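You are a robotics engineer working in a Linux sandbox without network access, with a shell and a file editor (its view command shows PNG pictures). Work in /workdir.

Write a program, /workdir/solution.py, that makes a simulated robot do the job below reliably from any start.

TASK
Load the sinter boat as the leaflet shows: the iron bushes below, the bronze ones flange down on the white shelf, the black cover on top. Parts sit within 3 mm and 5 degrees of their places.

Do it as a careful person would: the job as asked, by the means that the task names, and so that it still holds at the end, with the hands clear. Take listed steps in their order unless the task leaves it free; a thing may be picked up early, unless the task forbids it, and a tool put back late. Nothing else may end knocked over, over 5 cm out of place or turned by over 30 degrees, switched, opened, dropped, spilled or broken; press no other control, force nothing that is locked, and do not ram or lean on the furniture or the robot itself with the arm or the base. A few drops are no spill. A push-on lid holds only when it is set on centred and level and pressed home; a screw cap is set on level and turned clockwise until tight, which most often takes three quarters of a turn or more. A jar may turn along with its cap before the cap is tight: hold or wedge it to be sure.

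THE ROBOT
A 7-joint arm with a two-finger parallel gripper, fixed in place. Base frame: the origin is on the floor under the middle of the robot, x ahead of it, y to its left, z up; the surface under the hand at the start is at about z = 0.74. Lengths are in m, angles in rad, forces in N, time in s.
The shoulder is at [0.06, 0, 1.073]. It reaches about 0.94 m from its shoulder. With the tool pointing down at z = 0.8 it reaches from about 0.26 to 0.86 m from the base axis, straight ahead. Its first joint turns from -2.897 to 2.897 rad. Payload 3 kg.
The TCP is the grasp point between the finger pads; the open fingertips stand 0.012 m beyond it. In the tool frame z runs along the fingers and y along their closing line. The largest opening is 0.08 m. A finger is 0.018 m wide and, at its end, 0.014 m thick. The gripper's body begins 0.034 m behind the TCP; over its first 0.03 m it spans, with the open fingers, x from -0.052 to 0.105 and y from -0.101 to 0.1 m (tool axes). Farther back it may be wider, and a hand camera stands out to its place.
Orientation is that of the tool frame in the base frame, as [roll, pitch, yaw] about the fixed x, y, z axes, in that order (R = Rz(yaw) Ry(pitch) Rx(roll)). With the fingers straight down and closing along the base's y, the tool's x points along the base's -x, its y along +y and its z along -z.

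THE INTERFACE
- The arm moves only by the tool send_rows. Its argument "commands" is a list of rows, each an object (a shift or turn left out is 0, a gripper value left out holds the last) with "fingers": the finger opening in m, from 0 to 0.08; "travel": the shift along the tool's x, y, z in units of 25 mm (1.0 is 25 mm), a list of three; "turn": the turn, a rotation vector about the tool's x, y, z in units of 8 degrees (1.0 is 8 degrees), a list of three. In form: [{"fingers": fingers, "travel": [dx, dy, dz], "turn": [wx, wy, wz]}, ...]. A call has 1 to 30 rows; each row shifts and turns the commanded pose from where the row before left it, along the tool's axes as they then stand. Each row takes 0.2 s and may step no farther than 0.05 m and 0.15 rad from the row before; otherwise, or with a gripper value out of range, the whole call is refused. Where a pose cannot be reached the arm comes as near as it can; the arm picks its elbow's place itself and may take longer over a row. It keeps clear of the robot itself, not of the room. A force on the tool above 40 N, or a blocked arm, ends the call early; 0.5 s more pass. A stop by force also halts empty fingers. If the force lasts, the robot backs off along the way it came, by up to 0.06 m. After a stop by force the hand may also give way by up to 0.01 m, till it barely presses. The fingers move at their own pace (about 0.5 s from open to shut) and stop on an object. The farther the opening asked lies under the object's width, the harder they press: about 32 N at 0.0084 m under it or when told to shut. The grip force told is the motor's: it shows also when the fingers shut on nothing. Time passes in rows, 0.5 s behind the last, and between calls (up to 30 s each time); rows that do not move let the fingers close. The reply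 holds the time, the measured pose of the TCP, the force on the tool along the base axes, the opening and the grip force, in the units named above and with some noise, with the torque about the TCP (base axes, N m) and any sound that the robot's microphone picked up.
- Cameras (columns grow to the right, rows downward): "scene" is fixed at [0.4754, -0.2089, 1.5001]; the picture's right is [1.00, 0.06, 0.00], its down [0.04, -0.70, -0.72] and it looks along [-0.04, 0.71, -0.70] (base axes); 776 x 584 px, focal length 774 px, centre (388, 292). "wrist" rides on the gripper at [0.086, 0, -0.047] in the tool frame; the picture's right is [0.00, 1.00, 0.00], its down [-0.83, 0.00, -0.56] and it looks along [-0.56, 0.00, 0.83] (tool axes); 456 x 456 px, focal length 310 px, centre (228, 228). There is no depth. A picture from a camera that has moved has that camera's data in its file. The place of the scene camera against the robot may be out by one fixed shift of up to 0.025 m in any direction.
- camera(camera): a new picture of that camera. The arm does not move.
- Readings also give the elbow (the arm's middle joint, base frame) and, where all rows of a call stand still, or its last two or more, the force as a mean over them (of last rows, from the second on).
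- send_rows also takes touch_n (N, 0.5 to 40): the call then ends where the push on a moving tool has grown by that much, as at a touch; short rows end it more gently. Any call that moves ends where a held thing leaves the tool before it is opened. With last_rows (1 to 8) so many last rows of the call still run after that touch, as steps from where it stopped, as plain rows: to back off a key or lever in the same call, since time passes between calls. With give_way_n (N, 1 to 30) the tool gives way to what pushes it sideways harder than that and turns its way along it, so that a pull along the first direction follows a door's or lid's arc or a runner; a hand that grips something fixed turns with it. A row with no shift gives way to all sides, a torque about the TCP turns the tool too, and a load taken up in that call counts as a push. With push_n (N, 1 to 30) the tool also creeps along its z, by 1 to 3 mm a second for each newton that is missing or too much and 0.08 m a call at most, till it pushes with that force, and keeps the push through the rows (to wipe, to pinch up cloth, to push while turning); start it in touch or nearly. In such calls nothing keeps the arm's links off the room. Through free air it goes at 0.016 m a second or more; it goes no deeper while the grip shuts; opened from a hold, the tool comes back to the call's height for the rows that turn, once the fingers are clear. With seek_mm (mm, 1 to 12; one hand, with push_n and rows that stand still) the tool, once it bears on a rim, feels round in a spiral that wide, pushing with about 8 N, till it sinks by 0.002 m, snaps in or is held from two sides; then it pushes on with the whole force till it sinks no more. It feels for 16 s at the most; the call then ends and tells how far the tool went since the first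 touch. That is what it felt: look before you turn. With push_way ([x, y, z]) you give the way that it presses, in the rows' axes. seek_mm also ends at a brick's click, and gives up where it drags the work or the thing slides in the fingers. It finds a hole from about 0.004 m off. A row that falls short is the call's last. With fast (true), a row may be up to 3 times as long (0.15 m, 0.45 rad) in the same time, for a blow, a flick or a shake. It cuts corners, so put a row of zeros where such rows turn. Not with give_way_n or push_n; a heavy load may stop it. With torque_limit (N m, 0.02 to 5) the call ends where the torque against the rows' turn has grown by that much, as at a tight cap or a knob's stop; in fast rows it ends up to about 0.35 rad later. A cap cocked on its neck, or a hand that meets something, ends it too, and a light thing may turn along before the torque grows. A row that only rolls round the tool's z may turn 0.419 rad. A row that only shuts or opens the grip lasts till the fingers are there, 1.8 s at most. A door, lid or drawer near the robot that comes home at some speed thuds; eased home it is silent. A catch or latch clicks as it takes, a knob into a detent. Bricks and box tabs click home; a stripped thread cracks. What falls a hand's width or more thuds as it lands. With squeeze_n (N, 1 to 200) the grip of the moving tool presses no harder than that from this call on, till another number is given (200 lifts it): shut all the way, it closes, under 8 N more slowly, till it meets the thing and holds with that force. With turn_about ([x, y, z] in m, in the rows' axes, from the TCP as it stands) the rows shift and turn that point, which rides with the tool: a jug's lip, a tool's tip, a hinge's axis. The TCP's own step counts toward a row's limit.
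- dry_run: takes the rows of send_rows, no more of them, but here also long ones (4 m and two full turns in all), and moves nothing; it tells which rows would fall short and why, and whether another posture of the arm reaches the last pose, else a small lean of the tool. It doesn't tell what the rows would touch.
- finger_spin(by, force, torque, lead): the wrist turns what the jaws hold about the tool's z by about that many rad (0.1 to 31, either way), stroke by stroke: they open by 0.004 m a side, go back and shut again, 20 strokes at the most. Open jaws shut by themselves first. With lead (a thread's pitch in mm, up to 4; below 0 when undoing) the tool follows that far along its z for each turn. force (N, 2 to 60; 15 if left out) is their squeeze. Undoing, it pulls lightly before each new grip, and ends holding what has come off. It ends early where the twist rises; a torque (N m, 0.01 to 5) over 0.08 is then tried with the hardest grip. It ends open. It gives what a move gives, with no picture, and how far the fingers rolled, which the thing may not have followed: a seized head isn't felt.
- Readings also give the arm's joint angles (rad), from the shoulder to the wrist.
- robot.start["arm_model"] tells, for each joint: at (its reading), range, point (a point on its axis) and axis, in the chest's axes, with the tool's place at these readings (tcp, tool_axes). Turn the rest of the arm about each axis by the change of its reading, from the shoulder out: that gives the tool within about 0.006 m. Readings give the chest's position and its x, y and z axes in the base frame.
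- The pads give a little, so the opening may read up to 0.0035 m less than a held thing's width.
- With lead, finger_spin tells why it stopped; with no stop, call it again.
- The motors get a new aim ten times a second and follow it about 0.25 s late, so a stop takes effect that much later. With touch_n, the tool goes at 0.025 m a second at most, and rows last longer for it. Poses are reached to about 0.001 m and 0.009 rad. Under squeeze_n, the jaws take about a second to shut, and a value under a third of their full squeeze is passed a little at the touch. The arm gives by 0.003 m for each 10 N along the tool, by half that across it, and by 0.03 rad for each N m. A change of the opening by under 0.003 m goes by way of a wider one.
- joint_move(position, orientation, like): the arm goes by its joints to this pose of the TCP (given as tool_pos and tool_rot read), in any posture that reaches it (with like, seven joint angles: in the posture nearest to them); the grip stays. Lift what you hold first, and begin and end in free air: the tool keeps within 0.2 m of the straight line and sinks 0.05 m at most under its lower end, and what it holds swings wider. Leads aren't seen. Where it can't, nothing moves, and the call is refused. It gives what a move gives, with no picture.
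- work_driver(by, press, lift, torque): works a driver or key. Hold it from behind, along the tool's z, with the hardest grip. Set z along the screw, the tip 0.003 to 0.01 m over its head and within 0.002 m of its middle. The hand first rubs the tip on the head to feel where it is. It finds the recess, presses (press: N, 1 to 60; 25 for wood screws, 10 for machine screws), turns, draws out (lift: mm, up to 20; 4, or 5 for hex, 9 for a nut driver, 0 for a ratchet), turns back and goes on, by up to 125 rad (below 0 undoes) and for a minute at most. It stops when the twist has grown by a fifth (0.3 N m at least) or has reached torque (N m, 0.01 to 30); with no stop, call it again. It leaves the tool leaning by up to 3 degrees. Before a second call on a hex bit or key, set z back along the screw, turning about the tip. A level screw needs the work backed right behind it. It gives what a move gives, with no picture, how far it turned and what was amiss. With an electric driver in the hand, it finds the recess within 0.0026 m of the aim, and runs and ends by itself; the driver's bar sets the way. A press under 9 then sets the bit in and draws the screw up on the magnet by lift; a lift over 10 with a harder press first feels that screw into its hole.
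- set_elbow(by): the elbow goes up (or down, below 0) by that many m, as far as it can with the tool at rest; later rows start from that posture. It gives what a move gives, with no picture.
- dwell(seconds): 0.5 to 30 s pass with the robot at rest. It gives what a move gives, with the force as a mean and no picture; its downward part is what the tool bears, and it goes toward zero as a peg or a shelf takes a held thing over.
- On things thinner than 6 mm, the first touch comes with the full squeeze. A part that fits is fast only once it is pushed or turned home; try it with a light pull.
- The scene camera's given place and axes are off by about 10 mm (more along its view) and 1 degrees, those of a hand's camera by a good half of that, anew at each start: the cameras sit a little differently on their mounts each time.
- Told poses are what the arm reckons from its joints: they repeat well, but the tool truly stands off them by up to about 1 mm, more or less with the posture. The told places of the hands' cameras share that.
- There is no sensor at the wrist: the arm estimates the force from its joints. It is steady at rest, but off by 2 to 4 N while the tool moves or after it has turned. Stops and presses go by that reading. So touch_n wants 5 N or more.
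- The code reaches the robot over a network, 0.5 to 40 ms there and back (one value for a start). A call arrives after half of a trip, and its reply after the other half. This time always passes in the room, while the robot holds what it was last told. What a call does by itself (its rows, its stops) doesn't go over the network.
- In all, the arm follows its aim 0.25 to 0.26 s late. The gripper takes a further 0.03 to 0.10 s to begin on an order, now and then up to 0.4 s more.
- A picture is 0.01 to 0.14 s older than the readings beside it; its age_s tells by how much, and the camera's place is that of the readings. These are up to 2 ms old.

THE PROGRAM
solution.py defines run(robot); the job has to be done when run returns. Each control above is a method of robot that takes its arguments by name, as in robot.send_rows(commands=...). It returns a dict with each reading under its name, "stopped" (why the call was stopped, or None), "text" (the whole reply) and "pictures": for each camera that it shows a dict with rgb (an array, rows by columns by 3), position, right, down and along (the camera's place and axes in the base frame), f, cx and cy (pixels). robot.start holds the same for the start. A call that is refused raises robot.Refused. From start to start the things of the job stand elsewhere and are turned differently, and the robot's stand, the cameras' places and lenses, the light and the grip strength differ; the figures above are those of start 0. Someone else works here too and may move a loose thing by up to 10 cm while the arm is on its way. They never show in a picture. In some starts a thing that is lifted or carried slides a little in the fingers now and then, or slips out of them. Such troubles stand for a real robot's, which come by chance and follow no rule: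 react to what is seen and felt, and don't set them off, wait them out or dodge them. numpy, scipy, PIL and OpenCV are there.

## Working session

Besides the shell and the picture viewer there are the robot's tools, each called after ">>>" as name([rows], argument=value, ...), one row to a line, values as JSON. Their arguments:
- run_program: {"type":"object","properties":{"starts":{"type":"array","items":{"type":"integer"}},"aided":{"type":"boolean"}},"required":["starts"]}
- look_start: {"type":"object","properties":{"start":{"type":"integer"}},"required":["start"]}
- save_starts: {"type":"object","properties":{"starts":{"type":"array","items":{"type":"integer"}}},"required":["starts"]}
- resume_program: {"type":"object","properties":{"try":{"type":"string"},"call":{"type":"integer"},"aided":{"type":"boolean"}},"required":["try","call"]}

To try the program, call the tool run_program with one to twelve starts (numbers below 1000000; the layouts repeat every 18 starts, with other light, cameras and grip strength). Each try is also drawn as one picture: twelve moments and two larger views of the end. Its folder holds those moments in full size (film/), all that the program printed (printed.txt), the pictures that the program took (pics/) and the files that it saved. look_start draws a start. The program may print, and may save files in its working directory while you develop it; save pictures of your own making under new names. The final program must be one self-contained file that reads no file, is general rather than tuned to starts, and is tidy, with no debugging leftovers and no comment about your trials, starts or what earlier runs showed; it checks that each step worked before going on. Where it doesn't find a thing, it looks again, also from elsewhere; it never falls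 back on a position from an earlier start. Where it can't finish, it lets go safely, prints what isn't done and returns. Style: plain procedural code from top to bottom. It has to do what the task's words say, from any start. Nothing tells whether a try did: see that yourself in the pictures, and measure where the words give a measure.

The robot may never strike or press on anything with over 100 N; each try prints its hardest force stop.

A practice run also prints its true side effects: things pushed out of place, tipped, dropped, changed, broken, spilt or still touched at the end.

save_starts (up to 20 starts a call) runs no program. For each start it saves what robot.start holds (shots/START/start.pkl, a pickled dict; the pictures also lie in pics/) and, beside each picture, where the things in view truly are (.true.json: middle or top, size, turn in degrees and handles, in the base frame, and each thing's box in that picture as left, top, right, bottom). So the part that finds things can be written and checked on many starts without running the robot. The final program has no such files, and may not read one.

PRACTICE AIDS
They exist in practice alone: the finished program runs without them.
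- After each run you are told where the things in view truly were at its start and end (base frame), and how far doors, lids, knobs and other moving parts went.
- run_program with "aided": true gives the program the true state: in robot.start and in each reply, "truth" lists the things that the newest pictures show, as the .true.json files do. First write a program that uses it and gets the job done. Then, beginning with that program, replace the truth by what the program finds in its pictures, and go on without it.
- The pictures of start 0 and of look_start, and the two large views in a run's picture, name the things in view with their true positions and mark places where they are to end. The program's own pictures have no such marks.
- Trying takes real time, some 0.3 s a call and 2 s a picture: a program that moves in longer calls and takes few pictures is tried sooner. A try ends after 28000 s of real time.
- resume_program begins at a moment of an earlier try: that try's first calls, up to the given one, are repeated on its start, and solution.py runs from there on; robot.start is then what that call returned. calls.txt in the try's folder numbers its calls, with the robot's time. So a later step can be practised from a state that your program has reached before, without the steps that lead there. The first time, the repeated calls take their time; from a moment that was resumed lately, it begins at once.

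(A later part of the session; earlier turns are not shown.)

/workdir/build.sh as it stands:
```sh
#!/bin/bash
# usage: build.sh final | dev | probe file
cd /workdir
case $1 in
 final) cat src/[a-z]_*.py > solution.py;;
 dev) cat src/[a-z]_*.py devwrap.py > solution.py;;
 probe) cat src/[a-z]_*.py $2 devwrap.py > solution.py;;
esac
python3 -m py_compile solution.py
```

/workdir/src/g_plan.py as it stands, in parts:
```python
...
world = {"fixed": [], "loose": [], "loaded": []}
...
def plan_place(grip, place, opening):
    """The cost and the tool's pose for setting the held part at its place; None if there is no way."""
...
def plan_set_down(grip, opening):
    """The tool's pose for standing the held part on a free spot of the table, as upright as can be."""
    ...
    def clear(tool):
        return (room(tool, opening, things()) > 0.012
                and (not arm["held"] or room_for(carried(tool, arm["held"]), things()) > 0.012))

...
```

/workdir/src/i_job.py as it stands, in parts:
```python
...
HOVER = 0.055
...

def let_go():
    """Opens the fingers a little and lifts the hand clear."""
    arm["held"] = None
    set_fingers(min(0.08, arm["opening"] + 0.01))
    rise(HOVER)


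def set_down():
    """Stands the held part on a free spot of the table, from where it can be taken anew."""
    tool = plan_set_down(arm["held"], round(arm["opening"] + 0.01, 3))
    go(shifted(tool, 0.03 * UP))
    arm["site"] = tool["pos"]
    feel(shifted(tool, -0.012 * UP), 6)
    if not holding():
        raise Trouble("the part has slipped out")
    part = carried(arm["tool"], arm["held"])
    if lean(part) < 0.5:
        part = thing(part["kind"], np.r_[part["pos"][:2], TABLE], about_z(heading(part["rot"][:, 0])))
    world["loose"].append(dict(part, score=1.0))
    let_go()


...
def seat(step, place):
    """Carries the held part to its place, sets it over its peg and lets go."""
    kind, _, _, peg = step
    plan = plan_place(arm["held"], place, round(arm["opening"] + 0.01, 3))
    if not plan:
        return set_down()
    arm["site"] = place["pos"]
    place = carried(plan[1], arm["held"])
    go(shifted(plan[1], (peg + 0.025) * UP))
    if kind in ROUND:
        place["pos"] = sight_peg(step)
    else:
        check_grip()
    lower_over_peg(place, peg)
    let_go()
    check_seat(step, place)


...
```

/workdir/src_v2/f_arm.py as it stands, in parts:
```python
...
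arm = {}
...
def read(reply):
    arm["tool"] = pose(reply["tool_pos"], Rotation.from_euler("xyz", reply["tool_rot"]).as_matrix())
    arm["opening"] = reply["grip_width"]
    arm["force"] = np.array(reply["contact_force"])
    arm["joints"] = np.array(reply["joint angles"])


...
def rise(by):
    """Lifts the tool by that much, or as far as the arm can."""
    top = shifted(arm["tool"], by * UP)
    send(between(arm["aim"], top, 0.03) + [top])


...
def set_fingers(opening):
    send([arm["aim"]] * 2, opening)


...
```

```bash
cd /workdir && cat src/c_geom.py src/d_fit.py; cat devwrap.py
```

```text
# ---------------------------------------------------------------- geometry


def turn(vector):
    """Rotation matrix of a rotation vector."""
    return cv2.Rodrigues(np.array(vector, float))[0]


def about_z(angle):
    return turn([0, 0, angle])


def turn_between(a, b):
    """Rotation vector, in base axes, that takes orientation a to orientation b."""
    return Rotation.from_matrix(b @ a.T).as_rotvec()


def norm(v):
    v = np.asarray(v)
    return np.sqrt(np.einsum("...i,...i", v, v))


def unit(v):
    return v / np.maximum(norm(v), 1e-12)[..., None]


def wrap(angle):
    return (angle + np.pi) % (2 * np.pi) - np.pi


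def heading(v):
    return np.arctan2(v[1], v[0])


def axes_along(z):
    """Axes whose z lies along the given direction."""
    z = unit(np.array(z, float))
    x = unit(np.cross([0, 1, 0] if abs(z[1]) < 0.9 else [1, 0, 0], z))
    return np.column_stack([x, np.cross(z, x), z])


def thing(kind, pos, rot=None):
    return {"kind": kind, "pos": np.array(pos, float),
            "rot": np.eye(3) if rot is None else np.array(rot, float)}


def pose(pos, rot):
    return {"pos": np.array(pos, float), "rot": np.array(rot, float)}


def shifted(body, by):
    return dict(body, pos=body["pos"] + by)


def at(body, local):
    """Points given in a body's axes, in the base frame."""
    return body["pos"] + np.asarray(local, float) @ body["rot"].T


def within(body, points):
    """Points given in the base frame, in a body's axes."""
    return (np.asarray(points, float) - body["pos"]) @ body["rot"]


def lean(body):
    return np.arccos(np.clip(body["rot"][2, 2], -1, 1))


def middle(body):
    return at(body, [0, 0, MIDDLE[body["kind"]]])


def solids(kind, which):
    return SHAPES[kind].get(which, [])


def crosses_box(start, way, low, high):
    """Which of the segments from start to start + way pass through the box."""
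    way = np.where(np.abs(way) < 1e-9, 1e-9, way)
    a, b = (low - start) / way, (high - start) / way
    return np.maximum(np.minimum(a, b).max(-1), 0) < np.minimum(np.maximum(a, b).min(-1), 1)


def hidden_by(body, points, eye, skin):
    """Which points the body, shrunk by skin, hides from the eye."""
    start = within(body, points)
    way = within(body, eye) - start
    hidden = np.zeros(len(points), bool)
    for x, y, z0, z1, hx, hy in solids(body["kind"], "blocks"):
        hidden |= crosses_box(start, way, np.array([x - hx, y - hy, z0]) + skin,
                              np.array([x + hx, y + hy, z1]) - skin)
    rise = np.where(np.abs(way[:, 2]) < 1e-9, 1e-9, way[:, 2])
    for x, y, z0, z1, radius in solids(body["kind"], "rods"):
        a, b = (z0 + skin - start[:, 2]) / rise, (z1 - skin - start[:, 2]) / rise
        first, last = np.maximum(np.minimum(a, b), 0), np.minimum(np.maximum(a, b), 1)
        flat, along = start[:, :2] - [x, y], way[:, :2]
        nearest = -(flat * along).sum(1) / np.maximum((along * along).sum(1), 1e-12)
        nearest = np.minimum(np.maximum(nearest, first), last)
        hidden |= (first < last) & (norm(flat + nearest[:, None] * along) < radius - skin)
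    return hidden


def outside(excess):
    """Signed distance to a box, from how far a point lies beyond each pair of its faces."""
    return norm(np.maximum(excess, 0)) + np.minimum(excess.max(-1), 0)


def gap(body, points, pegs=True):
    """Signed distance of each point to the body, with or without its pegs."""
    local = within(body, points)
    gaps = [outside(np.abs(local - [x, y, (z0 + z1) / 2]) - [hx, hy, (z1 - z0) / 2])
            for x, y, z0, z1, hx, hy in solids(body["kind"], "blocks")]
    gaps += [outside(np.stack([norm(local[..., :2] - [x, y]) - radius,
                               np.abs(local[..., 2] - (z0 + z1) / 2) - (z1 - z0) / 2], -1))
             for x, y, z0, z1, radius in solids(body["kind"], "rods") if pegs or radius > 0.006]
    return np.min(gaps, 0)


@functools.lru_cache(maxsize=None)
def rims(kind):
    """Points along a shape's edges and round its rods, in its own axes."""
    points, t = [], np.arange(16) * np.pi / 8
    for x, y, z0, z1, radius in solids(kind, "rods"):
        for z in np.linspace(z0, z1, int((z1 - z0) / 0.009) + 2):
            points.append(np.column_stack([x + radius * np.cos(t), y + radius * np.sin(t), z + 0 * t]))
    for x, y, z0, z1, hx, hy in solids(kind, "blocks"):
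        corners = [(x - hx, y - hy), (x + hx, y - hy), (x + hx, y + hy), (x - hx, y + hy)]
        for a, b in zip(corners, corners[1:] + corners[:1]):
            for z in (z0, z1) if kind in FLAT else (z1,):
                points.append(np.linspace(a + (z,), b + (z,), int(norm(np.subtract(a, b)) / 0.006) + 2))
    return np.concatenate(points)


def floor_under(point, others):
    """The height of the flat top, of the table or a thing, that lies under a point."""
    tops = [TABLE]
    for body in others:
        x, y, _ = within(body, point)
        tops += [at(body, [x, y, z1])[2] for bx, by, _, z1, hx, hy in solids(body["kind"], "blocks")
                 if abs(x - bx) < hx and abs(y - by) < hy and lean(body) < 0.1]
    return max(top for top in tops if top < point[2] or top == TABLE)


@functools.lru_cache(maxsize=64)
def hand_boxes(opening):
    """The hand as boxes (low corner, high corner) in tool axes; the fingers come first."""
    h = opening / 2
    boxes = []
    for inner, outer, half, z0, z1 in ((h, h + 0.015, 0.0095, -0.009, 0.012),
                                       (h + 0.006, h + 0.021, 0.011, -0.018, -0.009),
                                       (h + 0.010, h + 0.027, 0.012, -0.034, -0.018)):
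        boxes.append([(-half, inner, z0), (half, outer, z1)])
        boxes.append([(-half, -outer, z0), (half, -inner, z1)])
    boxes += [[(-0.021, -0.102, -0.060), (0.021, 0.102, -0.034)],
              [(-0.031, -0.104, -0.110), (0.031, 0.104, -0.060)],
              [(-0.053, -0.019, -0.086), (-0.028, 0.019, -0.044)],
              [(0.074, -0.016, -0.088), (0.112, 0.016, -0.050)],
              [(0.028, -0.008, -0.102), (0.080, 0.008, -0.070)],
              [(-0.046, -0.090, -0.160), (0.046, 0.090, -0.110)],
              [(-0.070, -0.070, -0.300), (0.070, 0.070, -0.160)]]
    return np.array(boxes)

# ---------------------------------------------------------------- fitting shapes to pictures

# The correction to the hand camera's given place and axes, found by calibrate().
mount = {"shift": np.zeros(3), "turn": np.eye(3)}


def make_view(picture, opening=0.0):
    """A picture with its camera's data, in tones that also bring out dark edges and those of colour."""
    rgb = picture["rgb"].astype(np.float32)
    grey = cv2.GaussianBlur(16 * np.sqrt(rgb + 4).mean(-1), (0, 0), 0.6)
    warmth = cv2.GaussianBlur(220 * np.log((rgb[..., 0] + 15) / (rgb[..., 2] + 15)), (0, 0), 1.4)
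    tone = np.dstack([grey, warmth])
    gx, gy = (cv2.Sobel(tone, cv2.CV_32F, *order, scale=1 / 8) for order in ((1, 0), (0, 1)))
    grain = np.median(np.sqrt((gx * gx + gy * gy).sum(-1)))
    slant = np.dstack([(gx * gx - gy * gy).sum(-1), 2 * (gx * gy).sum(-1)])
    return {"rgb": rgb, "tone": tone, "slant": cv2.GaussianBlur(slant, (0, 0), 0.8),
            "faint": max(2.0, 2 * grain),
            "given_pos": np.array(picture["position"], float),
            "given_rot": np.column_stack([picture[k] for k in ("right", "down", "along")]),
            "f": picture["f"], "centre": np.array([picture["cx"], picture["cy"]]) - 0.5,
            "tool": None, "opening": opening, "held": None}


def camera(view):
    if view["tool"] is None:
        return {"pos": view["given_pos"], "rot": view["given_rot"]}
    return {"pos": view["given_pos"] + view["given_rot"] @ mount["shift"],
            "rot": view["given_rot"] @ mount["turn"]}


def project(view, points):
    local = within(camera(view), points)
    return view["centre"] + view["f"] * local[..., :2] / np.maximum(local[..., 2:], 1e-3)


def zoom(view, point):
    """Pixels to the metre at a point."""
    return view["f"] / norm(camera(view)["pos"] - point)


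def at_height(view, pixels, z):
    """Where the rays through the pixels meet the level z."""
    eye = camera(view)
    flat = (np.asarray(pixels, float) - view["centre"]) / view["f"]
    rays = np.concatenate([flat, np.ones(flat.shape[:-1] + (1,))], -1) @ eye["rot"].T
    return eye["pos"] + rays * (z - eye["pos"][2]) / np.minimum(rays[..., 2:], -1e-3)


def sample(image, pixels):
    flat = np.asarray(pixels, np.float32).reshape(-1, 2)
    padded = np.zeros((-(-len(flat) // 1024) * 1024, 2), np.float32)
    padded[:len(flat)] = flat
    values = cv2.remap(image, padded.reshape(-1, 1024, 2), None, cv2.INTER_LINEAR,
                       borderMode=cv2.BORDER_REPLICATE)
    return values.reshape(len(padded), -1)[:len(flat)].reshape(pixels.shape[:-1] + image.shape[2:])


def in_sight(view, points, others=()):
    """Which points lie in the picture, clear of the fingers, their load and the other things."""
    pixels = project(view, points)
    size = np.array(view["rgb"].shape[1::-1])
    seen = ((pixels > 3) & (pixels < size - 4)).all(-1)
    eye = camera(view)["pos"]
    if not seen.any():
        return seen
    if view["tool"] is not None:
        margin = view.get("margin", 0.0015)
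        start = within(view["tool"], points)
        way = within(view["tool"], eye) - start
        fingers = hand_boxes(view["opening"])[:6, :, None]
        seen &= ~crosses_box(start, way, fingers[:, 0] - margin, fingers[:, 1] + margin).any(0)
    centre = points.mean(0)
    spread, ray = norm(points - centre).max(), unit(eye - centre)
    for other in others:
        to_other = other["pos"] - centre
        size = 0.065 if other["kind"] in ROUND else 0.37 if other["kind"] == "leaflet" else 0.15
        if norm(to_other - ray * max(to_other @ ray, 0)) < spread + size:
            seen &= ~hidden_by(other, points, eye, 0.0003)
    return seen


def edges(kind, eye, step):
    """Points and directions along a shape's edges and outline, seen from eye (own axes)."""
    points, ways = [], []

    def line(a, b):
        a, b = np.array(a), np.array(b)
        length = norm(b - a)
        n = int(min(max(length / step, 1), 40))
        points.append(a + ((np.arange(n) + 0.5) / n)[:, None] * (b - a))
        ways.append(np.ones((n, 1)) * (b - a) / length)

    def ring(x, y, z, radius):
        n = int(min(max(2 * np.pi * radius / step, 10), 60))
        t = np.arange(n) * 2 * np.pi / n
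        points.append(np.column_stack([x + radius * np.cos(t), y + radius * np.sin(t), z + 0 * t]))
        ways.append(np.column_stack([-np.sin(t), np.cos(t), 0 * t]))

    for x, y, z0, z1, radius in solids(kind, "rods"):
        ring(x, y, z0, radius)
        ring(x, y, z1, radius)
        to_eye = eye[:2] - [x, y]
        if norm(to_eye) > 1.5 * radius:
            for side in (-1, 1):
                t = heading(to_eye) + side * np.arccos(radius / norm(to_eye))
                rim = [x + radius * np.cos(t), y + radius * np.sin(t)]
                line(rim + [z0], rim + [z1])
    for x, y, z, radius, facing in solids(kind, "rings"):
        if (eye[2] - z) * facing > 0.25 * norm(eye - [x, y, z]):
            ring(x, y, z, radius)
    for x, y, z0, z1, hx, hy in solids(kind, "blocks"):
        corners = [(x - hx, y - hy), (x + hx, y - hy), (x + hx, y + hy), (x - hx, y + hy)]
        for a, b in zip(corners, corners[1:] + corners[:1]):
            line(a + (z1,), b + (z1,))
    return np.concatenate(points), np.concatenate(ways)


def outline(view, body, others=(), pixels_apart=3.0):
    """The body's edge points that the view shows: places, pixels, normals; and their share."""
    eye = camera(view)["pos"]
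    points, ways = edges(body["kind"], within(body, eye), pixels_apart / zoom(view, body["pos"]))
    points, ways = at(body, points), ways @ body["rot"].T
    facing = ~hidden_by(body, points, eye, 0.0002)
    seen = facing & in_sight(view, points, others)
    points, ways = points[seen], ways[seen]
    pixels = project(view, points)
    along = unit(project(view, points + 1e-4 * ways) - pixels)
    return points, pixels, along[:, ::-1] * [1, -1], seen.sum() / max(facing.sum(), 1)


def edge_offsets(view, pixels, normals, reach):
    """How far along each normal the likeliest edge lies, and how strong it is."""
    steps = np.arange(-reach - 1, reach + 1.01, 0.5)
    across = pixels[:, None] + steps[:, None] * normals[:, None]
    aside = (normals[:, ::-1] * [1, -1])[:, None]
    profile = sample(view["tone"], np.array([across - aside, across, across + aside])).mean(0)
    slope = norm(profile[:, 2:] - profile[:, :-2])
    left, peak, right = slope[:, :-2], slope[:, 1:-1], slope[:, 2:]
    merit = np.sqrt(peak) * np.exp(-0.5 * (steps[2:-2] / (0.7 * reach)) ** 2)
    merit = merit * ((peak >= left) & (peak > right))
    rows, best = np.arange(len(pixels)), merit.argmax(1)
    a, b, c = left[rows, best], peak[rows, best], right[rows, best]
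    fraction = np.clip(0.5 * (a - c) / np.minimum(a - 2 * b + c, -1e-6), -0.5, 0.5)
    strength = b * b / (b * b + 4 * view["faint"] ** 2) * (merit[rows, best] > 0)
    return steps[2:-2][best] + 0.5 * fraction, strength


def edge_along(view, pixels, normals):
    """From 0 to 1: how clearly an edge with that normal runs through each pixel."""
    double = np.column_stack([normals[:, 0] ** 2 - normals[:, 1] ** 2, 2 * normals.prod(1)])
    slant = sample(view["slant"], pixels)
    size = norm(slant)
    alike = np.maximum((slant * double).sum(-1) / (size + 1e-6), 0)
    return alike ** 2 * size / (size + view["faint"] ** 2)


def blockers(view, others):
    return list(others) + ([view["held"]] if view["held"] else [])


def fit(body, views, play, others=(), reaches=(5, 4, 3, 2, 1.5, 1.5), axes=np.eye(3)):
    """The body moved onto its edges in the views; play: its likely shifts and turns along axes."""
    first, body = body, dict(body)
    frame = np.kron(np.eye(2), axes)
    stiffness = frame @ np.diag(1 / np.square(play)) @ frame.T
    for reach in reaches:
        gone = np.r_[body["pos"] - first["pos"], turn_between(first["rot"], body["rot"])]
        left, right = stiffness.copy(), -stiffness @ gone
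        for view in views:
            points, pixels, normals, _ = outline(view, body, blockers(view, others))
            if len(points) < 8:
                continue
            offsets, strength = edge_offsets(view, pixels, normals, reach)
            eye = camera(view)
            local = within(eye, points)
            pull = np.column_stack([normals, -(normals * local[:, :2]).sum(1) / local[:, 2]])
            pull = (pull * view["f"] / local[:, 2:]) @ eye["rot"].T
            slopes = np.hstack([pull, np.cross(points - body["pos"], pull)])
            weight = strength / (1 + (offsets / (0.3 * reach)) ** 2) / (0.6 * reach) ** 2
            left += slopes.T @ (slopes * weight[:, None])
            right += slopes.T @ (offsets * weight)
        move = np.linalg.solve(left, right)
        body["pos"] = body["pos"] + move[:3]
        body["rot"] = turn(move[3:]) @ body["rot"]
    return body


def agreement(body, views, others=()):
    """From 0 to 1: how much of the body's outline lies on edges of the pictures."""
    total, count = 0.0, 12.0
    for view in views:
        points, pixels, normals, _ = outline(view, body, blockers(view, others), 2.0)
        if len(points):
            offsets, strength = edge_offsets(view, pixels, normals, 2)
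            close = np.exp(-0.5 * (offsets / (0.5 + 0.0005 * zoom(view, body["pos"]))) ** 2)
            total += (close * (strength > 0) * edge_along(view, pixels, normals)).sum()
            count += len(points)
    return total / count


def slide_onto(body, views, shifts, others=()):
    """The body moved by the shift that lays it best on the edges, and how well it lies."""
    total, count = np.zeros(len(shifts)), 12.0
    for view in views:
        points, _, normals, _ = outline(view, body, blockers(view, others), 4.0)
        if len(points):
            total += edge_along(view, project(view, points + shifts[:, None]), normals).sum(1)
            count += len(points)
    return shifted(body, shifts[total.argmax()]), total.max() / count


def grid(span, step, heights=(0.0,)):
    line = np.arange(-span, span + step / 2, step)
    return np.stack(np.meshgrid(line, line, heights), -1).reshape(-1, 3)


def calibrate(boat, views, seen_boats):
    """Fits the camera's mount and the boat to where each view, on its own, shows the boat."""
    marks = [(x, 0, 0.03) for x in (-END, 0, END)]
    marks += [(x, y, BASE_TOP) for x in (-0.08, 0, 0.08) for y in (-0.04, 0.04)]
    pixels = [project(view, at(seen, marks)) for view, seen in zip(views, seen_boats)]
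    shown = [in_sight(view, at(seen, marks)) for view, seen in zip(views, seen_boats)]

    def placed(x):
        mount["shift"], mount["turn"] = x[:3], turn(x[3:6])
        return thing("boat", boat["pos"] + x[6:9], turn(x[9:]) @ boat["rot"])

    def misses(x):
        points = at(placed(x), marks)
        off = [(project(v, points) - p)[s].ravel() for v, p, s in zip(views, pixels, shown)]
        return np.concatenate(off + [0.5 * x / ([0.01] * 3 + [0.02] * 3 + [1, 1, 0.00002, 0.002, 0.002, 1])])

    best = least_squares(misses, np.zeros(12), x_scale=0.01, loss="soft_l1")
    return placed(best.x), np.sqrt(np.mean(best.fun[:-12] ** 2))



# ---- development wrapper
import pickle as _pk, traceback as _tb, time as _tm
NOTES=[]
class _Rec:
    def __init__(s,r):
        s.r=r; s.start=r.start; s.Refused=r.Refused; s.log=[('start',{},r.start)]; s.clock=0
    def __getattr__(s,n):
        f=getattr(s.r,n)
        def g(**k):
            r=f(**k); s.log.append((n,k,r)); s.clock=r.get('clock',s.clock)
            if n!='camera' and (VERBOSE>1 and len(k)>1 or VERBOSE>2 or VERBOSE and r.get('stopped') and 'touch_n' not in k or VERBOSE and 'seek_mm' in k): print('   #%d'%(len(s.log)-1),n,len(k.get('commands',[])),{a:b for a,b in k.items() if a!='commands'},r.get('clock'),r.get('tool_pos'),r.get('contact_force'),r.get('grip_width'),r.get('stopped'))
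            return r
        return g
VERBOSE=globals().get('VERBOSE',1)
def _spy(name,after):
    f=globals()[name]
    def g(*a,**k):
        r=f(*a,**k); after(r,*a); return r
    globals()[name]=g
def _note(tag):
    import copy
    NOTES.append((len(REC.log)-1,tag,copy.deepcopy((world,mount,table if tag=='found' else None,arm['held']))))
def _took(r,part,plan):
    p=to_polar(plan['tool']); g=plan['grip']
    print('#%d t%d %s (%.3f %.3f %.3f) lean %d s%.2f | cost %.1f spin %.1f tilt %d open %d/%.1f%s'%(len(REC.log)-1,REC.clock,part['kind'],*part['pos'],np.degrees(lean(part)),part['score'],plan['cost'],p[3],np.degrees(np.arctan2(g['rot'][0,2],-g['rot'][2,2])),plan['opening']*1000,arm['opening']*1000,'' if plan['direct'] else ' DETOUR')); _note('took')
def _found(r):
    print('#%d t%d found'%(len(REC.log)-1,REC.clock),' '.join('%s%.2f'%(b['kind'][:2],b.get('score',0)) for b in world['fixed'][2:]+world['loose']),'mount',(1000*mount['shift']).round(1)); _note('found')
_spy('take',_took); _spy('find_the_work',_found)
import builtins as _bi
def print(*a,**k):
    if a and isinstance(a[0],str) and a[0].startswith('Trouble'):
        a=('TROUBLE %d'%(len(REC.log)-1),)+a[1:]; _note('trouble')
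    _bi.print(*a,**k)
_cg=check_grip
def check_grip():
    h=arm['held']; v=_cg(); d=1000*(middle(arm['held'])-middle(h))
    if norm(d)>0.3: print('   grip',d,'%.1f'%np.degrees(norm(turn_between(h['rot'],arm['held']['rot']))))
    return v
_lo=lower_over_peg
def lower_over_peg(place,peg):
    n=len(REC.log)
    try: _lo(place,peg)
    finally: print('   seat',1000*(arm['tool']['pos']-tool_for(arm['held'],place)['pos']),'calls',len(REC.log)-n)
_sa=sits_at
_bs=bushes_sit; _quiet=[0]
def bushes_sit(place):
    _quiet[0]=1
    try: r=_bs(place)
    finally: _quiet[0]=0
    if not r: print('   DOUBT #%d'%(len(REC.log)-1))
    return r
def sits_at(body,place):
    r=_sa(body,place)
    if (not _quiet[0] or not r or body['score']<0.5) and norm(body['pos']-place['pos'])<0.012: print('   seen',1000*(body['pos']-place['pos']),'%.1f'%np.degrees(lean(body)),'%.2f'%body['score'])
    return r
_cf=confirmed
def confirmed(part):
    r=_cf(part); print('   closer #%d'%(len(REC.log)-1),part['kind'],middle(part).round(3).tolist(),'%.2f>%.2f'%(part['score'],r['score'] if r else 0)); return r
_spy('untwist',lambda r:print('   untwisted #%d'%(len(REC.log)-1),arm['joints']))
_spy('search',lambda r,*a:(_note('searched'),print('   missing',[k for k in COUNT if missing(k)])))

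_run=run
def run(robot):
    global REC
    np.set_printoptions(precision=3,suppress=True,linewidth=170)
    REC=_Rec(robot); t=_tm.time()
    try: _run(REC)
    finally:
        print('clock %.0f real %.0f cpu %.0f calls %d'%(REC.clock,_tm.time()-t,_tm.process_time(),len(REC.log)))
        L=[]
        for n,k,r in REC.log:
            r=dict(r); r['pictures']={c:dict(p,rgb=cv2.imencode('.png',p['rgb'])[1]) for c,p in r.get('pictures',{}).items()}
            L.append((n,k,r))
        _pk.dump((L,NOTES),open('log.pkl','wb'))
_run2=run
def run(robot):
    # long output goes to a file, the tool shows only the last line
    import contextlib,io
    buf=io.StringIO()
    try:
        with contextlib.redirect_stdout(buf): _run2(robot)
    finally:
        open('out.txt','w').write(buf.getvalue())
        print('\n'.join(l[:150] for l in buf.getvalue().splitlines() if l.startswith(('TROUBLE','clock','Not done','Done','Giving','The hand')))[-700:])
```

```bash
cd /workdir && python3 - <<'E'
import re
p='src/i_job.py'; s=open(p).read()
s=s.replace('''def let_go():
    """Opens the fingers a little and lifts the hand clear."""
    arm["held"] = None
    set_fingers(min(0.08, arm["opening"] + 0.01))
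    rise(HOVER)
''','''def opened(by):
    return round(min(0.08, arm["opening"] + by), 3)


def let_go(by=0.01):
    """Opens the fingers by that much and lifts the hand clear."""
    arm["held"] = None
    set_fingers(opened(by))
    rise(HOVER)
''')
s=s.replace('''plan_set_down(arm["held"], round(arm["opening"] + 0.01, 3))''','''plan_set_down(arm["held"], opened(0.025))''')
s=s.replace('''    world["loose"].append(dict(part, score=1.0))
    let_go()''','''    world["loose"].append(dict(part, score=1.0))
    let_go(0.025)''')
s=s.replace('''plan_place(arm["held"], place, round(arm["opening"] + 0.01, 3))''','''plan_place(arm["held"], place, opened(0.01))''')
open(p,'w').write(s)
E
diff src_v2/i_job.py src/i_job.py | tail -40; cat par.sh; cat t8.py; cat p_stress.py; nproc; ls runs | tail -40
```

```text
---
>     """One attempt at a step; whatever lies astray is cleared away first."""
>     place, astray = place_of(step), strays()
258,262c291,296
<     for part in loose_parts(step[0]):
<         if sits_at(part, place):
<             forget(part)
<             return world["loaded"].append(dict(part, pos=np.r_[part["pos"][:2], place["pos"][2]], step=step))
<     if step[0] in FLAT:
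---
>     if step[0] in FLAT and not astray:
>         if not bushes_sit(place):
>             search(place["pos"])
>             count_the_seated()
>             if steps_left()[0] != step or strays():
>                 return
264c298,303
<     part, plan = choose(step[0], place)
---
>     if astray:
>         part = astray[0]
>         place = place if len(astray) == 1 and part["kind"] == step[0] and step[0] in ROUND else None
>         plan = plan_grasp(part, place)
>     else:
>         part, plan = choose(step[0], place)
276c315
<     """Puts down what is still held, lifts the hand clear and looks round the site of the trouble."""
---
>     """Puts down what is still held, lifts the hand clear and finds out where the parts now are."""
283a323,327
>     if any(map(missing, MIDDLE)):
>         search(world["fixed"][0]["pos"])
>     if any(map(missing, MIDDLE)):
>         search_everywhere(0.0)
>     count_the_seated()
295c339,340
<             load(steps_left()[0])
---
>             else:
>                 load(steps_left()[0])
#!/bin/bash
s=$1; shift; printf '%s\n' "$@" | OMP_NUM_THREADS=1 OPENBLAS_NUM_THREADS=1 xargs -P2 -I{} sh -c "python3 $s {} 2>&1 | cat > /tmp/par_\$\$.txt; cat /tmp/par_\$\$.txt"
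# offline survey: candidates against the truth
exec(open('dev.py').read())
for d in sys.argv[1:]:
    L,V,T,_=load(d); t0=time.time(); V=[v for v in V if v['call']<=38]
    T=[]
    for n,k,r in L[:39]:
        for t in truth_of(r):
            if t['name'] in NAMES and not any(u['centre']==t['centre'] for u in T): T.append(t)
    it=iter(V)
    def go(*a,**k): pass
    def snap(): return next(it)
    class R: start=L[0][2]
    arm['robot']=R
    def err(b):
        c=at(b,[0,0,{'iron':.014,'bronze':.011,'prop':.03,'shelf':.01,'cover':.004}.get(b['kind'],0)])
        return min(norm((c-t['centre'])[:3 if b['kind'] in MIDDLE else 2]) for t in T if NAMES[t['name']]==b['kind'])
    out=[]
    _c=candidates
    def candidates(kind,views,area):
        F=_c(kind,views,area)
        out.append(kind[:2]+':'+' '.join('%s%d'%('' if err(b)<0.005 else '~' if err(b)<0.015 else 'X',100*b['score']) for b in F[:COUNT[kind]+3])); return F
    def confirmed(b): return b if err(b)<0.015 else None
    find_the_work()
    print(d[5:],' | '.join(out),[k for k in COUNT if missing(k)],'%.0fs'%(time.time()-t0))

# practice only: self-made drops during carries
_rng=None; _drops=[0]
_send=send
def send(poses,fingers=None,from_row=0,**o):
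    global _rng
    if _rng is None: _rng=np.random.default_rng(int(abs(arm['robot'].start['pictures']['wrist']['rgb'][::7,::7].astype(int).sum())))
    if arm['held'] and not o and len(poses)>9 and holding() and _drops[0]<DROPS and arm['held']['kind'] in KINDS and _rng.random()<CHANCE:
        k=int(_rng.integers(4,len(poses))); _drops[0]+=1
        print('   DROP',arm['held']['kind'],'row %d/%d'%(k,len(poses)),poses[k]['pos'])
        _send(poses[:k+1],min(0.08,arm['opening']+0.012),max(0,k-2))
        _send([arm['aim']]*2,0.0)
        return 'self-made drop'
    return _send(poses,fingers,from_row,**o)
DROPS,CHANCE,KINDS=5,0.4,('iron','prop','bronze','shelf','cover')
2
013_start12
014_start0
014_start11
014_start13
014_start2
014_start3
014_start8
015_start11
015_start15
015_start2
015_start3
016_start10
016_start15
016_start16
016_start17
016_start4
016_start5
016_start9
017_start15
018_start15
019_start108
019_start109
019_start114
019_start115
019_start116
019_start120
019_start121
019_start122
019_start123
020_start144
020_start146
020_start148
020_start153
020_start154
020_start161
021_start146
022_start154
023_start186
023_start193
023_start194
```

```bash
cd /workdir && cat dev.py | head -80; time ./par.sh t8.py runs/019_* 2>&1 | cut -c1-260
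```

```text
import pickle,glob,json,sys,time
for f in sorted(glob.glob('/workdir/src/[a-z]_*.py')): exec(compile(open(f).read(),f,'exec'))
np.set_printoptions(precision=4,suppress=True,linewidth=170)
def toolof(r): return {'pos':np.array(r['tool_pos']),'rot':Rotation.from_euler('xyz',r['tool_rot']).as_matrix()}
def draw(view,bodies,scale=3,crop=None,others=()):
    im=cv2.resize(view['rgb'].astype(np.uint8),None,fx=scale,fy=scale,interpolation=cv2.INTER_CUBIC)
    for b in bodies:
        p,px,n,_=outline(view,b,others)
        for q in px: cv2.circle(im,tuple(int(v*16) for v in (q+0.5)*scale-0.5),14,(255,0,255),-1,cv2.LINE_AA,4)
    if crop is not None:
        c=(project(view,crop[0])*scale).astype(int);s=crop[1]
        im=cv2.copyMakeBorder(im,s,s,s,s,cv2.BORDER_CONSTANT); c=np.clip(c,0,np.array(im.shape[1::-1])-2*s); im=im[c[1]:c[1]+2*s,c[0]:c[0]+2*s]
    return im
def sheet(ims,cols,name='v/a.png'):
    h=max(i.shape[0] for i in ims);w=max(i.shape[1] for i in ims)
    M=np.zeros((h*((len(ims)+cols-1)//cols),w*cols,3),np.uint8)
    for k,i in enumerate(ims): M[k//cols*h:k//cols*h+i.shape[0],k%cols*w:k%cols*w+i.shape[1]]=i
    cv2.imwrite(name,M[...,::-1])
def cost(b,views,others=()):
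    c=0;n=0
    for v in views:
        p,px,nn,_=outline(v,b,others)
        if len(p)<8: continue
        o,s=edge_offsets(v,px,nn,2); w=s; c+=(w*np.exp(-0.5*(o/0.5)**2)).sum(); n+=len(p)
    return c/max(n,1)
def scan(name,vals,fn,consts):
    src=open('/workdir/src/b_shapes.py').read()
    out=[]
    for v in vals:
        s=src
        for a,b in consts.items(): s=s.replace(a,b)
        assert name[0] in s,name
        exec(s.replace(name[0],name[1]%v),globals()); out.append(fn())
    exec(src,globals()); print(name[0],'|',' '.join('%.4f:%.3f'%(v,o) for v,o in zip(vals,out)))
NAMES={'long iron bush':'iron','flanged bronze bush':'bronze','ceramic prop':'prop','ceramic shelf':'shelf','graphite cover':'cover','sinter boat base':'boat','leaflet':'leaflet','bush carrier tray':'tray','plate rest':'rest'}
def load(d):
    L,notes=pickle.load(open(d+'/log.pkl','rb'))
    for n,k,r in L:
        for p in r['pictures'].values(): p['rgb']=cv2.imdecode(p['rgb'],1)
    class R: start=L[0][2]
    connect(R); V=[]; truth=[]
    for i,(n,k,r) in enumerate(L):
        if 'tool_pos' in r: read(r)
        T=r.get('truth',[]); T=T['things'] if isinstance(T,dict) else T
        for t in T:
            if not any(t['name']==u['name'] and norm(np.array(t['centre'])-u['centre'])<0.004 for u in truth): truth.append(t)
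        if n=='camera' and 'wrist' in r['pictures']:
            class Q:
                def camera(s,camera): return r
            arm['robot']=Q(); v=snap(); v['call']=i; V.append(v)
    return L,V,truth,notes
def rawlog(d):
    L,notes=pickle.load(open(d+'/log.pkl','rb'))
    for n,k,r in L:
        for p in r['pictures'].values(): p['rgb']=cv2.imdecode(p['rgb'],1)
    return L,notes
def truth_of(r):
    T=r.get('truth',[]); return T['things'] if isinstance(T,dict) else T
def view_at(L,i):
    """view of camera call i"""
    class R: start=L[0][2]
    if 'robot' not in arm: connect(R)
    for n,k,r in L[:i+1]:
        if 'tool_pos' in r: read(r)
    class Q:
        def camera(s,camera): return L[i][2]
    arm['robot']=Q(); v=snap(); v['call']=i; return v
def restore(notes,i):
    """the world as last noted at or before call i"""
    for c,tag,(w,m,t,h) in notes:
        if c<=i:
            world.update(w); mount.update(m); arm['held']=h
            if t: table.update(t)
def cams(L,a=0,b=9999): return [i for i,(n,k,r) in enumerate(L) if n=='camera' and a<=i<=b]
def calls(L,a=0,b=9999):
    for i,(n,k,r) in enumerate(L):
        if a<=i<=b: print(i,n,len(k.get('commands',[])) or '',{x:y for x,y in k.items() if x not in('commands','camera')} or '',*([r['clock'],r['tool_pos'],r['contact_force'],r['grip_width'],r['stopped'] or ''] if 'tool_pos' in r else []))
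019_start108 sh:73 | co:86 X38 | tr:73 | re:79 | pr:80 79 73 72 | br:67 63 58 | ir:71 68 62 [] 38s
019_start109 sh:62 | co:80 X39 X37 | tr:80 | re:66 | pr:75 71 71 64 | br:69 67 40 | ir:65 60 58 [] 53s
019_start114 sh:72 | co:88 X39 X37 | tr:84 | re:71 | pr:80 78 77 71 | br:79 73 66 | ir:69 66 61 X29 X24 [] 32s
019_start115 sh:79 | co:91 | tr:85 | re:83 | pr:81 81 79 75 | br:79 65 62 | ir:70 63 60 X39 X24 X24 [] 31s
019_start120 sh:74 | co:86 X41 X40 | tr:84 | re:73 | pr:83 77 76 72 X29 | br:77 72 69 | ir:75 70 69 X24 [] 29s
019_start116 sh:66 | co:81 X40 X38 | tr:80 | re:63 | pr:76 68 67 65 | br:70 61 51 | ir:75 70 52 X37 X26 [] 48s
019_start121 sh:73 | co:84 X35 | tr:82 | re:75 | pr:78 75 73 71 | br:73 72 42 | ir:68 65 65 [] 31s
019_start122 sh:78 | co:86 X39 | tr:83 | re:75 | pr:81 80 72 71 | br:76 75 60 | ir:71 68 65 X52 X53 X33 [] 33s
019_start123 sh:70 | co:81 X35 | tr:84 | re:74 | pr:71 68 66 62 | br:73 67 53 | ir:67 62 61 [] 37s
real	3m18.977s
user	5m44.150s
sys	0m14.002s
```

```bash
cd /workdir && ./build.sh probe p_stress.py
```

```text
(no output)
```

>>> run_program(starts=[200,201,205,208,212,215], aided=true)

```text
start 200: the program ran to its end; ended at 890 s after 391 calls; force stops 1, the hardest at 40 N; side effects: none; picture: runs/024_start200/film.png
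truly, at the start (base frame, m): long iron bush middle [0.237, 0.747, 0.76], turned -70.0 degrees; flanged bronze bush middle [0.461, 0.54, 0.751], turned -5.0 degrees; long iron bush middle [0.527, 0.611, 0.754], turned -114.0 degrees; flanged bronze bush middle [0.282, 0.711, 0.757], turned -2.0 degrees; long iron bush middle [0.371, 0.328, 0.754], turned 34.0 degrees; flanged bronze bush middle [0.645, 0.562, 0.751], turned -76.0 degrees; ceramic prop middle [0.601, 0.271, 0.77], turned 67.0 degrees; ceramic prop middle [0.815, 0.127, 0.77], turned -111.0 degrees; ceramic prop middle [0.643, 0.297, 0.77], turned 56.0 degrees; ceramic prop middle [0.451, 0.335, 0.77], turned 114.0 degrees; ceramic shelf middle [0.73, 0.062, 0.75], turned 126.0 degrees; graphite cover middle [0.838, 0.338, 0.758], turned -50.0 degrees
truly, at the end (base frame, m): long iron bush middle [0.554, 0.434, 0.774], turned -101.0 degrees; flanged bronze bush middle [0.521, 0.467, 0.823], turned -13.0 degrees; long iron bush middle [0.522, 0.467, 0.774], turned 142.0 degrees; flanged bronze bush middle [0.555, 0.434, 0.823], turned -29.0 degrees; long iron bush middle [0.588, 0.401, 0.774], turned -60.0 degrees; flanged bronze bush middle [0.587, 0.402, 0.823], turned -15.0 degrees; ceramic prop middle [0.492, 0.497, 0.842], turned 85.0 degrees; ceramic prop middle [0.617, 0.373, 0.842], turned -79.0 degrees; ceramic prop middle [0.617, 0.373, 0.79], turned 124.0 degrees; ceramic prop middle [0.492, 0.496, 0.79], turned 120.0 degrees; ceramic shelf middle [0.554, 0.434, 0.814], turned 135.0 degrees; graphite cover middle [0.554, 0.435, 0.86], turned -45.0 degrees
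TROUBLE 47 a move stopped: self-made drop
TROUBLE 64 a move stopped: self-made drop
TROUBLE 96 a move stopped: self-made drop
TROUBLE 118 a move stopped: self-made drop
TROUBLE 135 a move stopped: self-made drop
TROUBLE 197 a move stopped: stopped in row 7: the held thing left the tool; the commanded pose is now the measured one
TROUBLE 326 a move stopped: stopped in row 7: the held thing left the tool; the commanded pose is now the measured one
Done: all twelve parts were seen at their places.
clock 890 real 815 cpu 173 calls 392

start 201: the program ran to its end; ended at 1393 s after 535 calls; force stops 0; side effects: none; picture: runs/024_start201/film.png
truly, at the start (base frame, m): long iron bush middle [0.821, 0.131, 0.754], turned -15.0 degrees; flanged bronze bush middle [0.777, 0.269, 0.756], turned -18.0 degrees; long iron bush middle [0.67, 0.451, 0.76], turned 66.0 degrees; flanged bronze bush middle [0.503, 0.154, 0.751], turned 161.0 degrees; long iron bush middle [0.83, 0.303, 0.754], turned -157.0 degrees; flanged bronze bush middle [0.712, 0.504, 0.754], turned 32.0 degrees; ceramic prop middle [0.774, -0.056, 0.77], turned -162.0 degrees; ceramic prop middle [0.554, -0.228, 0.77], turned -120.0 degrees; ceramic prop middle [0.463, -0.038, 0.77], turned 35.0 degrees; ceramic prop middle [0.658, -0.366, 0.77], turned 42.0 degrees; ceramic shelf middle [0.705, -0.227, 0.764], turned -72.0 degrees; graphite cover middle [0.791, -0.2, 0.758], turned -72.0 degrees
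truly, at the end (base frame, m): long iron bush middle [0.65, 0.112, 0.774], turned 66.0 degrees; flanged bronze bush middle [0.65, 0.111, 0.823], turned 62.0 degrees; long iron bush middle [0.65, 0.065, 0.774], turned 27.0 degrees; flanged bronze bush middle [0.649, 0.064, 0.823], turned -131.0 degrees; long iron bush middle [0.651, 0.019, 0.774], turned -88.0 degrees; flanged bronze bush middle [0.649, 0.019, 0.823], turned 79.0 degrees; ceramic prop middle [0.65, -0.023, 0.79], turned -157.0 degrees; ceramic prop middle [0.65, 0.153, 0.842], turned -96.0 degrees; ceramic prop middle [0.65, 0.153, 0.79], turned 40.0 degrees; ceramic prop middle [0.65, -0.024, 0.842], turned 135.0 degrees; ceramic shelf middle [0.649, 0.065, 0.814], turned -90.0 degrees; graphite cover middle [0.756, 0.047, 0.744], turned -93.0 degrees; sinter boat base middle [0.65, 0.065, 0.76], turned -90.0 degrees; leaflet middle [0.971, 0.092, 0.873], turned -89.0 degrees; plate rest middle [0.747, -0.214, 0.747], turned -72.0 degrees; bush carrier tray middle [0.692, 0.37, 0.743], turned -3.0 degrees
TROUBLE 222 a move stopped: self-made drop
TROUBLE 315 a move stopped: self-made drop
TROUBLE 355 there is no way to take the cover
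TROUBLE 373 there is no way to take the cover
TROUBLE 391 there is no way to take the cover
TROUBLE 409 there is no way to take the cover
TROUBLE 427 there is no way to take the cover
TROUBLE 445 there is no way to take the cover
TROUBLE 463 there is no way to take the cover
TROUBLE 481 there is no way to take the cover
TROUBLE 499 there is no way to take the cover
TROUBLE 517 there is no way to take the cover
TROUBLE 535 there is no way to take the cover
The hand stays where it is: no clear way for the hand
Not done: cover
clock 1393 real 1321 cpu 469 calls 536

start 205: the program ran to its end; ended at 1261 s after 527 calls; force stops 1, the hardest at 45 N; side effects: none; picture: runs/024_start205/film.png
truly, at the start (base frame, m): long iron bush middle [0.75, 0.032, 0.752], turned 84.0 degrees; flanged bronze bush middle [0.765, 0.3, 0.751], turned -82.0 degrees; long iron bush middle [0.451, 0.098, 0.754], turned -179.0 degrees; flanged bronze bush middle [0.831, 0.1, 0.751], turned -174.0 degrees; long iron bush middle [0.742, -0.02, 0.754], turned -120.0 degrees; flanged bronze bush middle [0.612, 0.267, 0.757], turned 81.0 degrees; ceramic prop middle [0.712, -0.083, 0.77], turned -130.0 degrees; ceramic prop middle [0.419, -0.253, 0.77], turned -14.0 degrees; ceramic prop middle [0.679, -0.587, 0.77], turned -131.0 degrees; ceramic prop middle [0.727, -0.196, 0.77], turned 126.0 degrees; ceramic shelf middle [0.543, -0.436, 0.76], turned 156.0 degrees; graphite cover middle [0.714, -0.411, 0.758], turned -105.0 degrees; sinter boat base middle [0.6, -0.135, 0.76], turned -90.0 degrees; bush carrier tray middle [0.645, 0.148, 0.743], turned -4.0 degrees
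truly, at the end (base frame, m): long iron bush middle [0.599, -0.181, 0.774], turned 15.0 degrees; flanged bronze bush middle [0.765, 0.3, 0.751], turned -82.0 degrees; long iron bush middle [0.599, -0.136, 0.774], turned 163.0 degrees; flanged bronze bush middle [0.831, 0.1, 0.751], turned -174.0 degrees; long iron bush middle [0.599, -0.09, 0.774], turned -74.0 degrees; flanged bronze bush middle [0.612, 0.267, 0.757], turned 81.0 degrees; ceramic prop middle [0.712, -0.083, 0.77], turned -130.0 degrees; ceramic prop middle [0.599, -0.224, 0.79], turned 22.0 degrees; ceramic prop middle [0.679, -0.587, 0.77], turned -131.0 degrees; ceramic prop middle [0.6, -0.047, 0.79], turned 143.0 degrees; ceramic shelf middle [0.6, -0.135, 0.814], turned -90.0 degrees; graphite cover middle [0.716, -0.411, 0.758], turned -106.0 degrees; sinter boat base middle [0.599, -0.136, 0.76], turned -90.0 degrees; bush carrier tray middle [0.645, 0.148, 0.743], turned -4.0 degrees
TROUBLE 60 a move stopped: self-made drop
TROUBLE 182 a move stopped: self-made drop
TROUBLE 207 a move stopped: self-made drop
TROUBLE 338 a move stopped: fell short
Giving up: no iron was found
Not done: iron, iron, iron, prop, prop, shelf, bronze, bronze, bronze, prop, prop, cover
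clock 1261 real 1187 cpu 384 calls 528

start 208: the program ran to its end; ended at 977 s after 431 calls; force stops 0; side effects: none; picture: runs/024_start208/film.png
truly, at the start (base frame, m): long iron bush middle [0.75, -0.107, 0.754], turned 69.0 degrees; flanged bronze bush middle [0.441, 0.136, 0.751], turned 26.0 degrees; long iron bush middle [0.781, 0.316, 0.754], turned 51.0 degrees; flanged bronze bush middle [0.719, -0.019, 0.751], turned 6.0 degrees; long iron bush middle [0.756, 0.094, 0.754], turned -169.0 degrees; flanged bronze bush middle [0.449, 0.199, 0.751], turned 74.0 degrees; ceramic prop middle [0.698, -0.101, 0.77], turned -60.0 degrees; ceramic prop middle [0.382, -0.021, 0.77], turned -127.0 degrees; ceramic prop middle [0.429, -0.234, 0.77], turned 48.0 degrees; ceramic prop middle [0.476, -0.287, 0.77], turned 33.0 degrees; ceramic shelf middle [0.553, -0.326, 0.75], turned -93.0 degrees; graphite cover middle [0.712, -0.305, 0.758], turned -81.0 degrees; sinter boat base middle [0.6, -0.035, 0.76], turned -90.0 degrees; plate rest middle [0.667, -0.312, 0.747], turned -81.0 degrees
truly, at the end (base frame, m): long iron bush middle [0.6, -0.035, 0.774], turned 158.0 degrees; flanged bronze bush middle [0.6, -0.037, 0.823], turned 6.0 degrees; long iron bush middle [0.6, 0.011, 0.774], turned 27.0 degrees; flanged bronze bush middle [0.6, 0.009, 0.823], turned 68.0 degrees; long iron bush middle [0.6, -0.081, 0.774], turned -87.0 degrees; flanged bronze bush middle [0.6, -0.083, 0.823], turned -166.0 degrees; ceramic prop middle [0.6, -0.124, 0.842], turned -173.0 degrees; ceramic prop middle [0.6, 0.053, 0.79], turned -123.0 degrees; ceramic prop middle [0.6, -0.124, 0.79], turned 53.0 degrees; ceramic shelf middle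 [0.6, -0.036, 0.814], turned -90.0 degrees; graphite cover middle [0.6, -0.035, 0.86], turned -90.0 degrees; sinter boat base middle [0.6, -0.035, 0.76], turned -90.0 degrees; plate rest middle [0.668, -0.312, 0.747], turned -81.0 degrees
TROUBLE 47 a move stopped: self-made drop
TROUBLE 108 a move stopped: stopped in row 9: the held thing left the tool; the commanded pose is now the measured one
TROUBLE 139 a move stopped: stopped in row 8: the held thing left the tool; the commanded pose is now the measured one
TROUBLE 196 a move stopped: self-made drop
TROUBLE 228 a move stopped: self-made drop
TROUBLE 262 a move stopped: stopped in row 13: the held thing left the tool; the commanded pose is now the measured one
TROUBLE 288 a move stopped: self-made drop
TROUBLE 311 a move stopped: self-made drop
Done: all twelve parts were seen at their places.
clock 977 real 862 cpu 173 calls 432

start 212: the program ran to its end; ended at 1442 s after 581 calls; force stops 0; side effects: none; picture: runs/024_start212/film.png
truly, at the start (base frame, m): long iron bush middle [0.461, 0.433, 0.754], turned 171.0 degrees; flanged bronze bush middle [0.463, 0.127, 0.751], turned -1.0 degrees; long iron bush middle [0.804, 0.396, 0.76], turned 113.0 degrees; flanged bronze bush middle [0.781, -0.015, 0.751], turned -24.0 degrees; long iron bush middle [0.716, 0.36, 0.76], turned -74.0 degrees; flanged bronze bush middle [0.833, 0.249, 0.751], turned 151.0 degrees; ceramic prop middle [0.495, -0.331, 0.77], turned 71.0 degrees; ceramic prop middle [0.532, 0.095, 0.77], turned 151.0 degrees; ceramic prop middle [0.806, -0.119, 0.77], turned 125.0 degrees; ceramic prop middle [0.537, -0.062, 0.77], turned 102.0 degrees; ceramic shelf middle [0.614, -0.268, 0.764], turned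 -70.0 degrees; graphite cover middle [0.698, -0.237, 0.758], turned -70.0 degrees
truly, at the end (base frame, m): long iron bush middle [0.651, 0.065, 0.774], turned 134.0 degrees; flanged bronze bush middle [0.463, 0.127, 0.751], turned -1.0 degrees; long iron bush middle [0.651, 0.019, 0.774], turned 161.0 degrees; flanged bronze bush middle [0.781, -0.015, 0.751], turned -24.0 degrees; long iron bush middle [0.651, 0.111, 0.774], turned -128.0 degrees; flanged bronze bush middle [0.833, 0.249, 0.751], turned 151.0 degrees; ceramic prop middle [0.617, 0.006, 0.771], turned -109.0 degrees; ceramic prop middle [0.651, 0.153, 0.79], turned 140.0 degrees; ceramic prop middle [0.651, -0.023, 0.79], turned 179.0 degrees; ceramic prop middle [0.544, -0.06, 0.751], turned 93.0 degrees; ceramic shelf middle [0.651, 0.066, 0.814], turned -90.0 degrees; graphite cover middle [0.698, -0.237, 0.758], turned -70.0 degrees
 a move stopped: self-made drop
TROUBLE 162 a move stopped: self-made drop
TROUBLE 200 a move stopped: self-made drop
TROUBLE 319 the prop is not where it was
TROUBLE 341 the prop is not where it was
TROUBLE 363 the prop is not where it was
TROUBLE 385 the prop is not where it was
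TROUBLE 407 the prop is not where it was
TROUBLE 429 the prop is not where it was
TROUBLE 451 the prop is not where it was
TROUBLE 473 the prop is not where it was
TROUBLE 495 the prop is not where it was
TROUBLE 517 the prop is not where it was
TROUBLE 539 the prop is not where it was
TROUBLE 561 the prop is not where it was
Not done: bronze, bronze, bronze, prop, prop, cover
clock 1442 real 1388 cpu 527 calls 582

start 215: the program ran to its end; ended at 821 s after 405 calls; force stops 0; side effects: none; picture: runs/024_start215/film.png
truly, at the start (base frame, m): long iron bush middle [0.849, -0.071, 0.754], turned -159.0 degrees; flanged bronze bush middle [0.616, 0.116, 0.751], turned -145.0 degrees; long iron bush middle [0.85, 0.061, 0.754], turned 173.0 degrees; flanged bronze bush middle [0.864, 0.124, 0.757], turned -150.0 degrees; long iron bush middle [0.636, 0.35, 0.754], turned 156.0 degrees; flanged bronze bush middle [0.697, 0.219, 0.755], turned -119.0 degrees; ceramic prop middle [0.524, -0.463, 0.77], turned -94.0 degrees; ceramic prop middle [0.568, -0.081, 0.77], turned -93.0 degrees; ceramic prop middle [0.636, -0.243, 0.77], turned -48.0 degrees; ceramic prop middle [0.829, -0.133, 0.77], turned -4.0 degrees; ceramic shelf middle [0.692, -0.44, 0.764], turned -70.0 degrees; graphite cover middle [0.771, -0.384, 0.758], turned -70.0 degrees
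truly, at the end (base frame, m): long iron bush middle [0.701, -0.13, 0.774], turned -164.0 degrees; flanged bronze bush middle [0.616, 0.116, 0.751], turned -145.0 degrees; long iron bush middle [0.701, -0.039, 0.774], turned 124.0 degrees; flanged bronze bush middle [0.864, 0.124, 0.757], turned -150.0 degrees; long iron bush middle [0.701, -0.084, 0.774], turned 125.0 degrees; flanged bronze bush middle [0.697, 0.219, 0.755], turned -119.0 degrees; ceramic prop middle [0.524, -0.463, 0.77], turned -94.0 degrees; ceramic prop middle [0.701, -0.173, 0.79], turned -83.0 degrees; ceramic prop middle [0.701, 0.003, 0.79], turned -26.0 degrees; ceramic prop middle [0.829, -0.133, 0.77], turned -4.0 degrees; ceramic shelf middle [0.723, -0.386, 0.764], turned -72.0 degrees; graphite cover middle [0.783, -0.384, 0.758], turned -73.0 degrees
TROUBLE 196 the hand touched something on its way down
TROUBLE 216 the hand touched something on its way down
TROUBLE 236 the hand touched something on its way down
TROUBLE 256 the hand touched something on its way down
TROUBLE 276 the hand touched something on its way down
TROUBLE 296 the hand touched something on its way down
TROUBLE 316 the hand touched something on its way down
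TROUBLE 336 the hand touched something on its way down
TROUBLE 356 the hand touched something on its way down
TROUBLE 376 the hand touched something on its way down
TROUBLE 396 the hand touched something on its way down
Not done: shelf, bronze, bronze, bronze, prop, prop, cover
clock 821 real 627 cpu 101 calls 406
```

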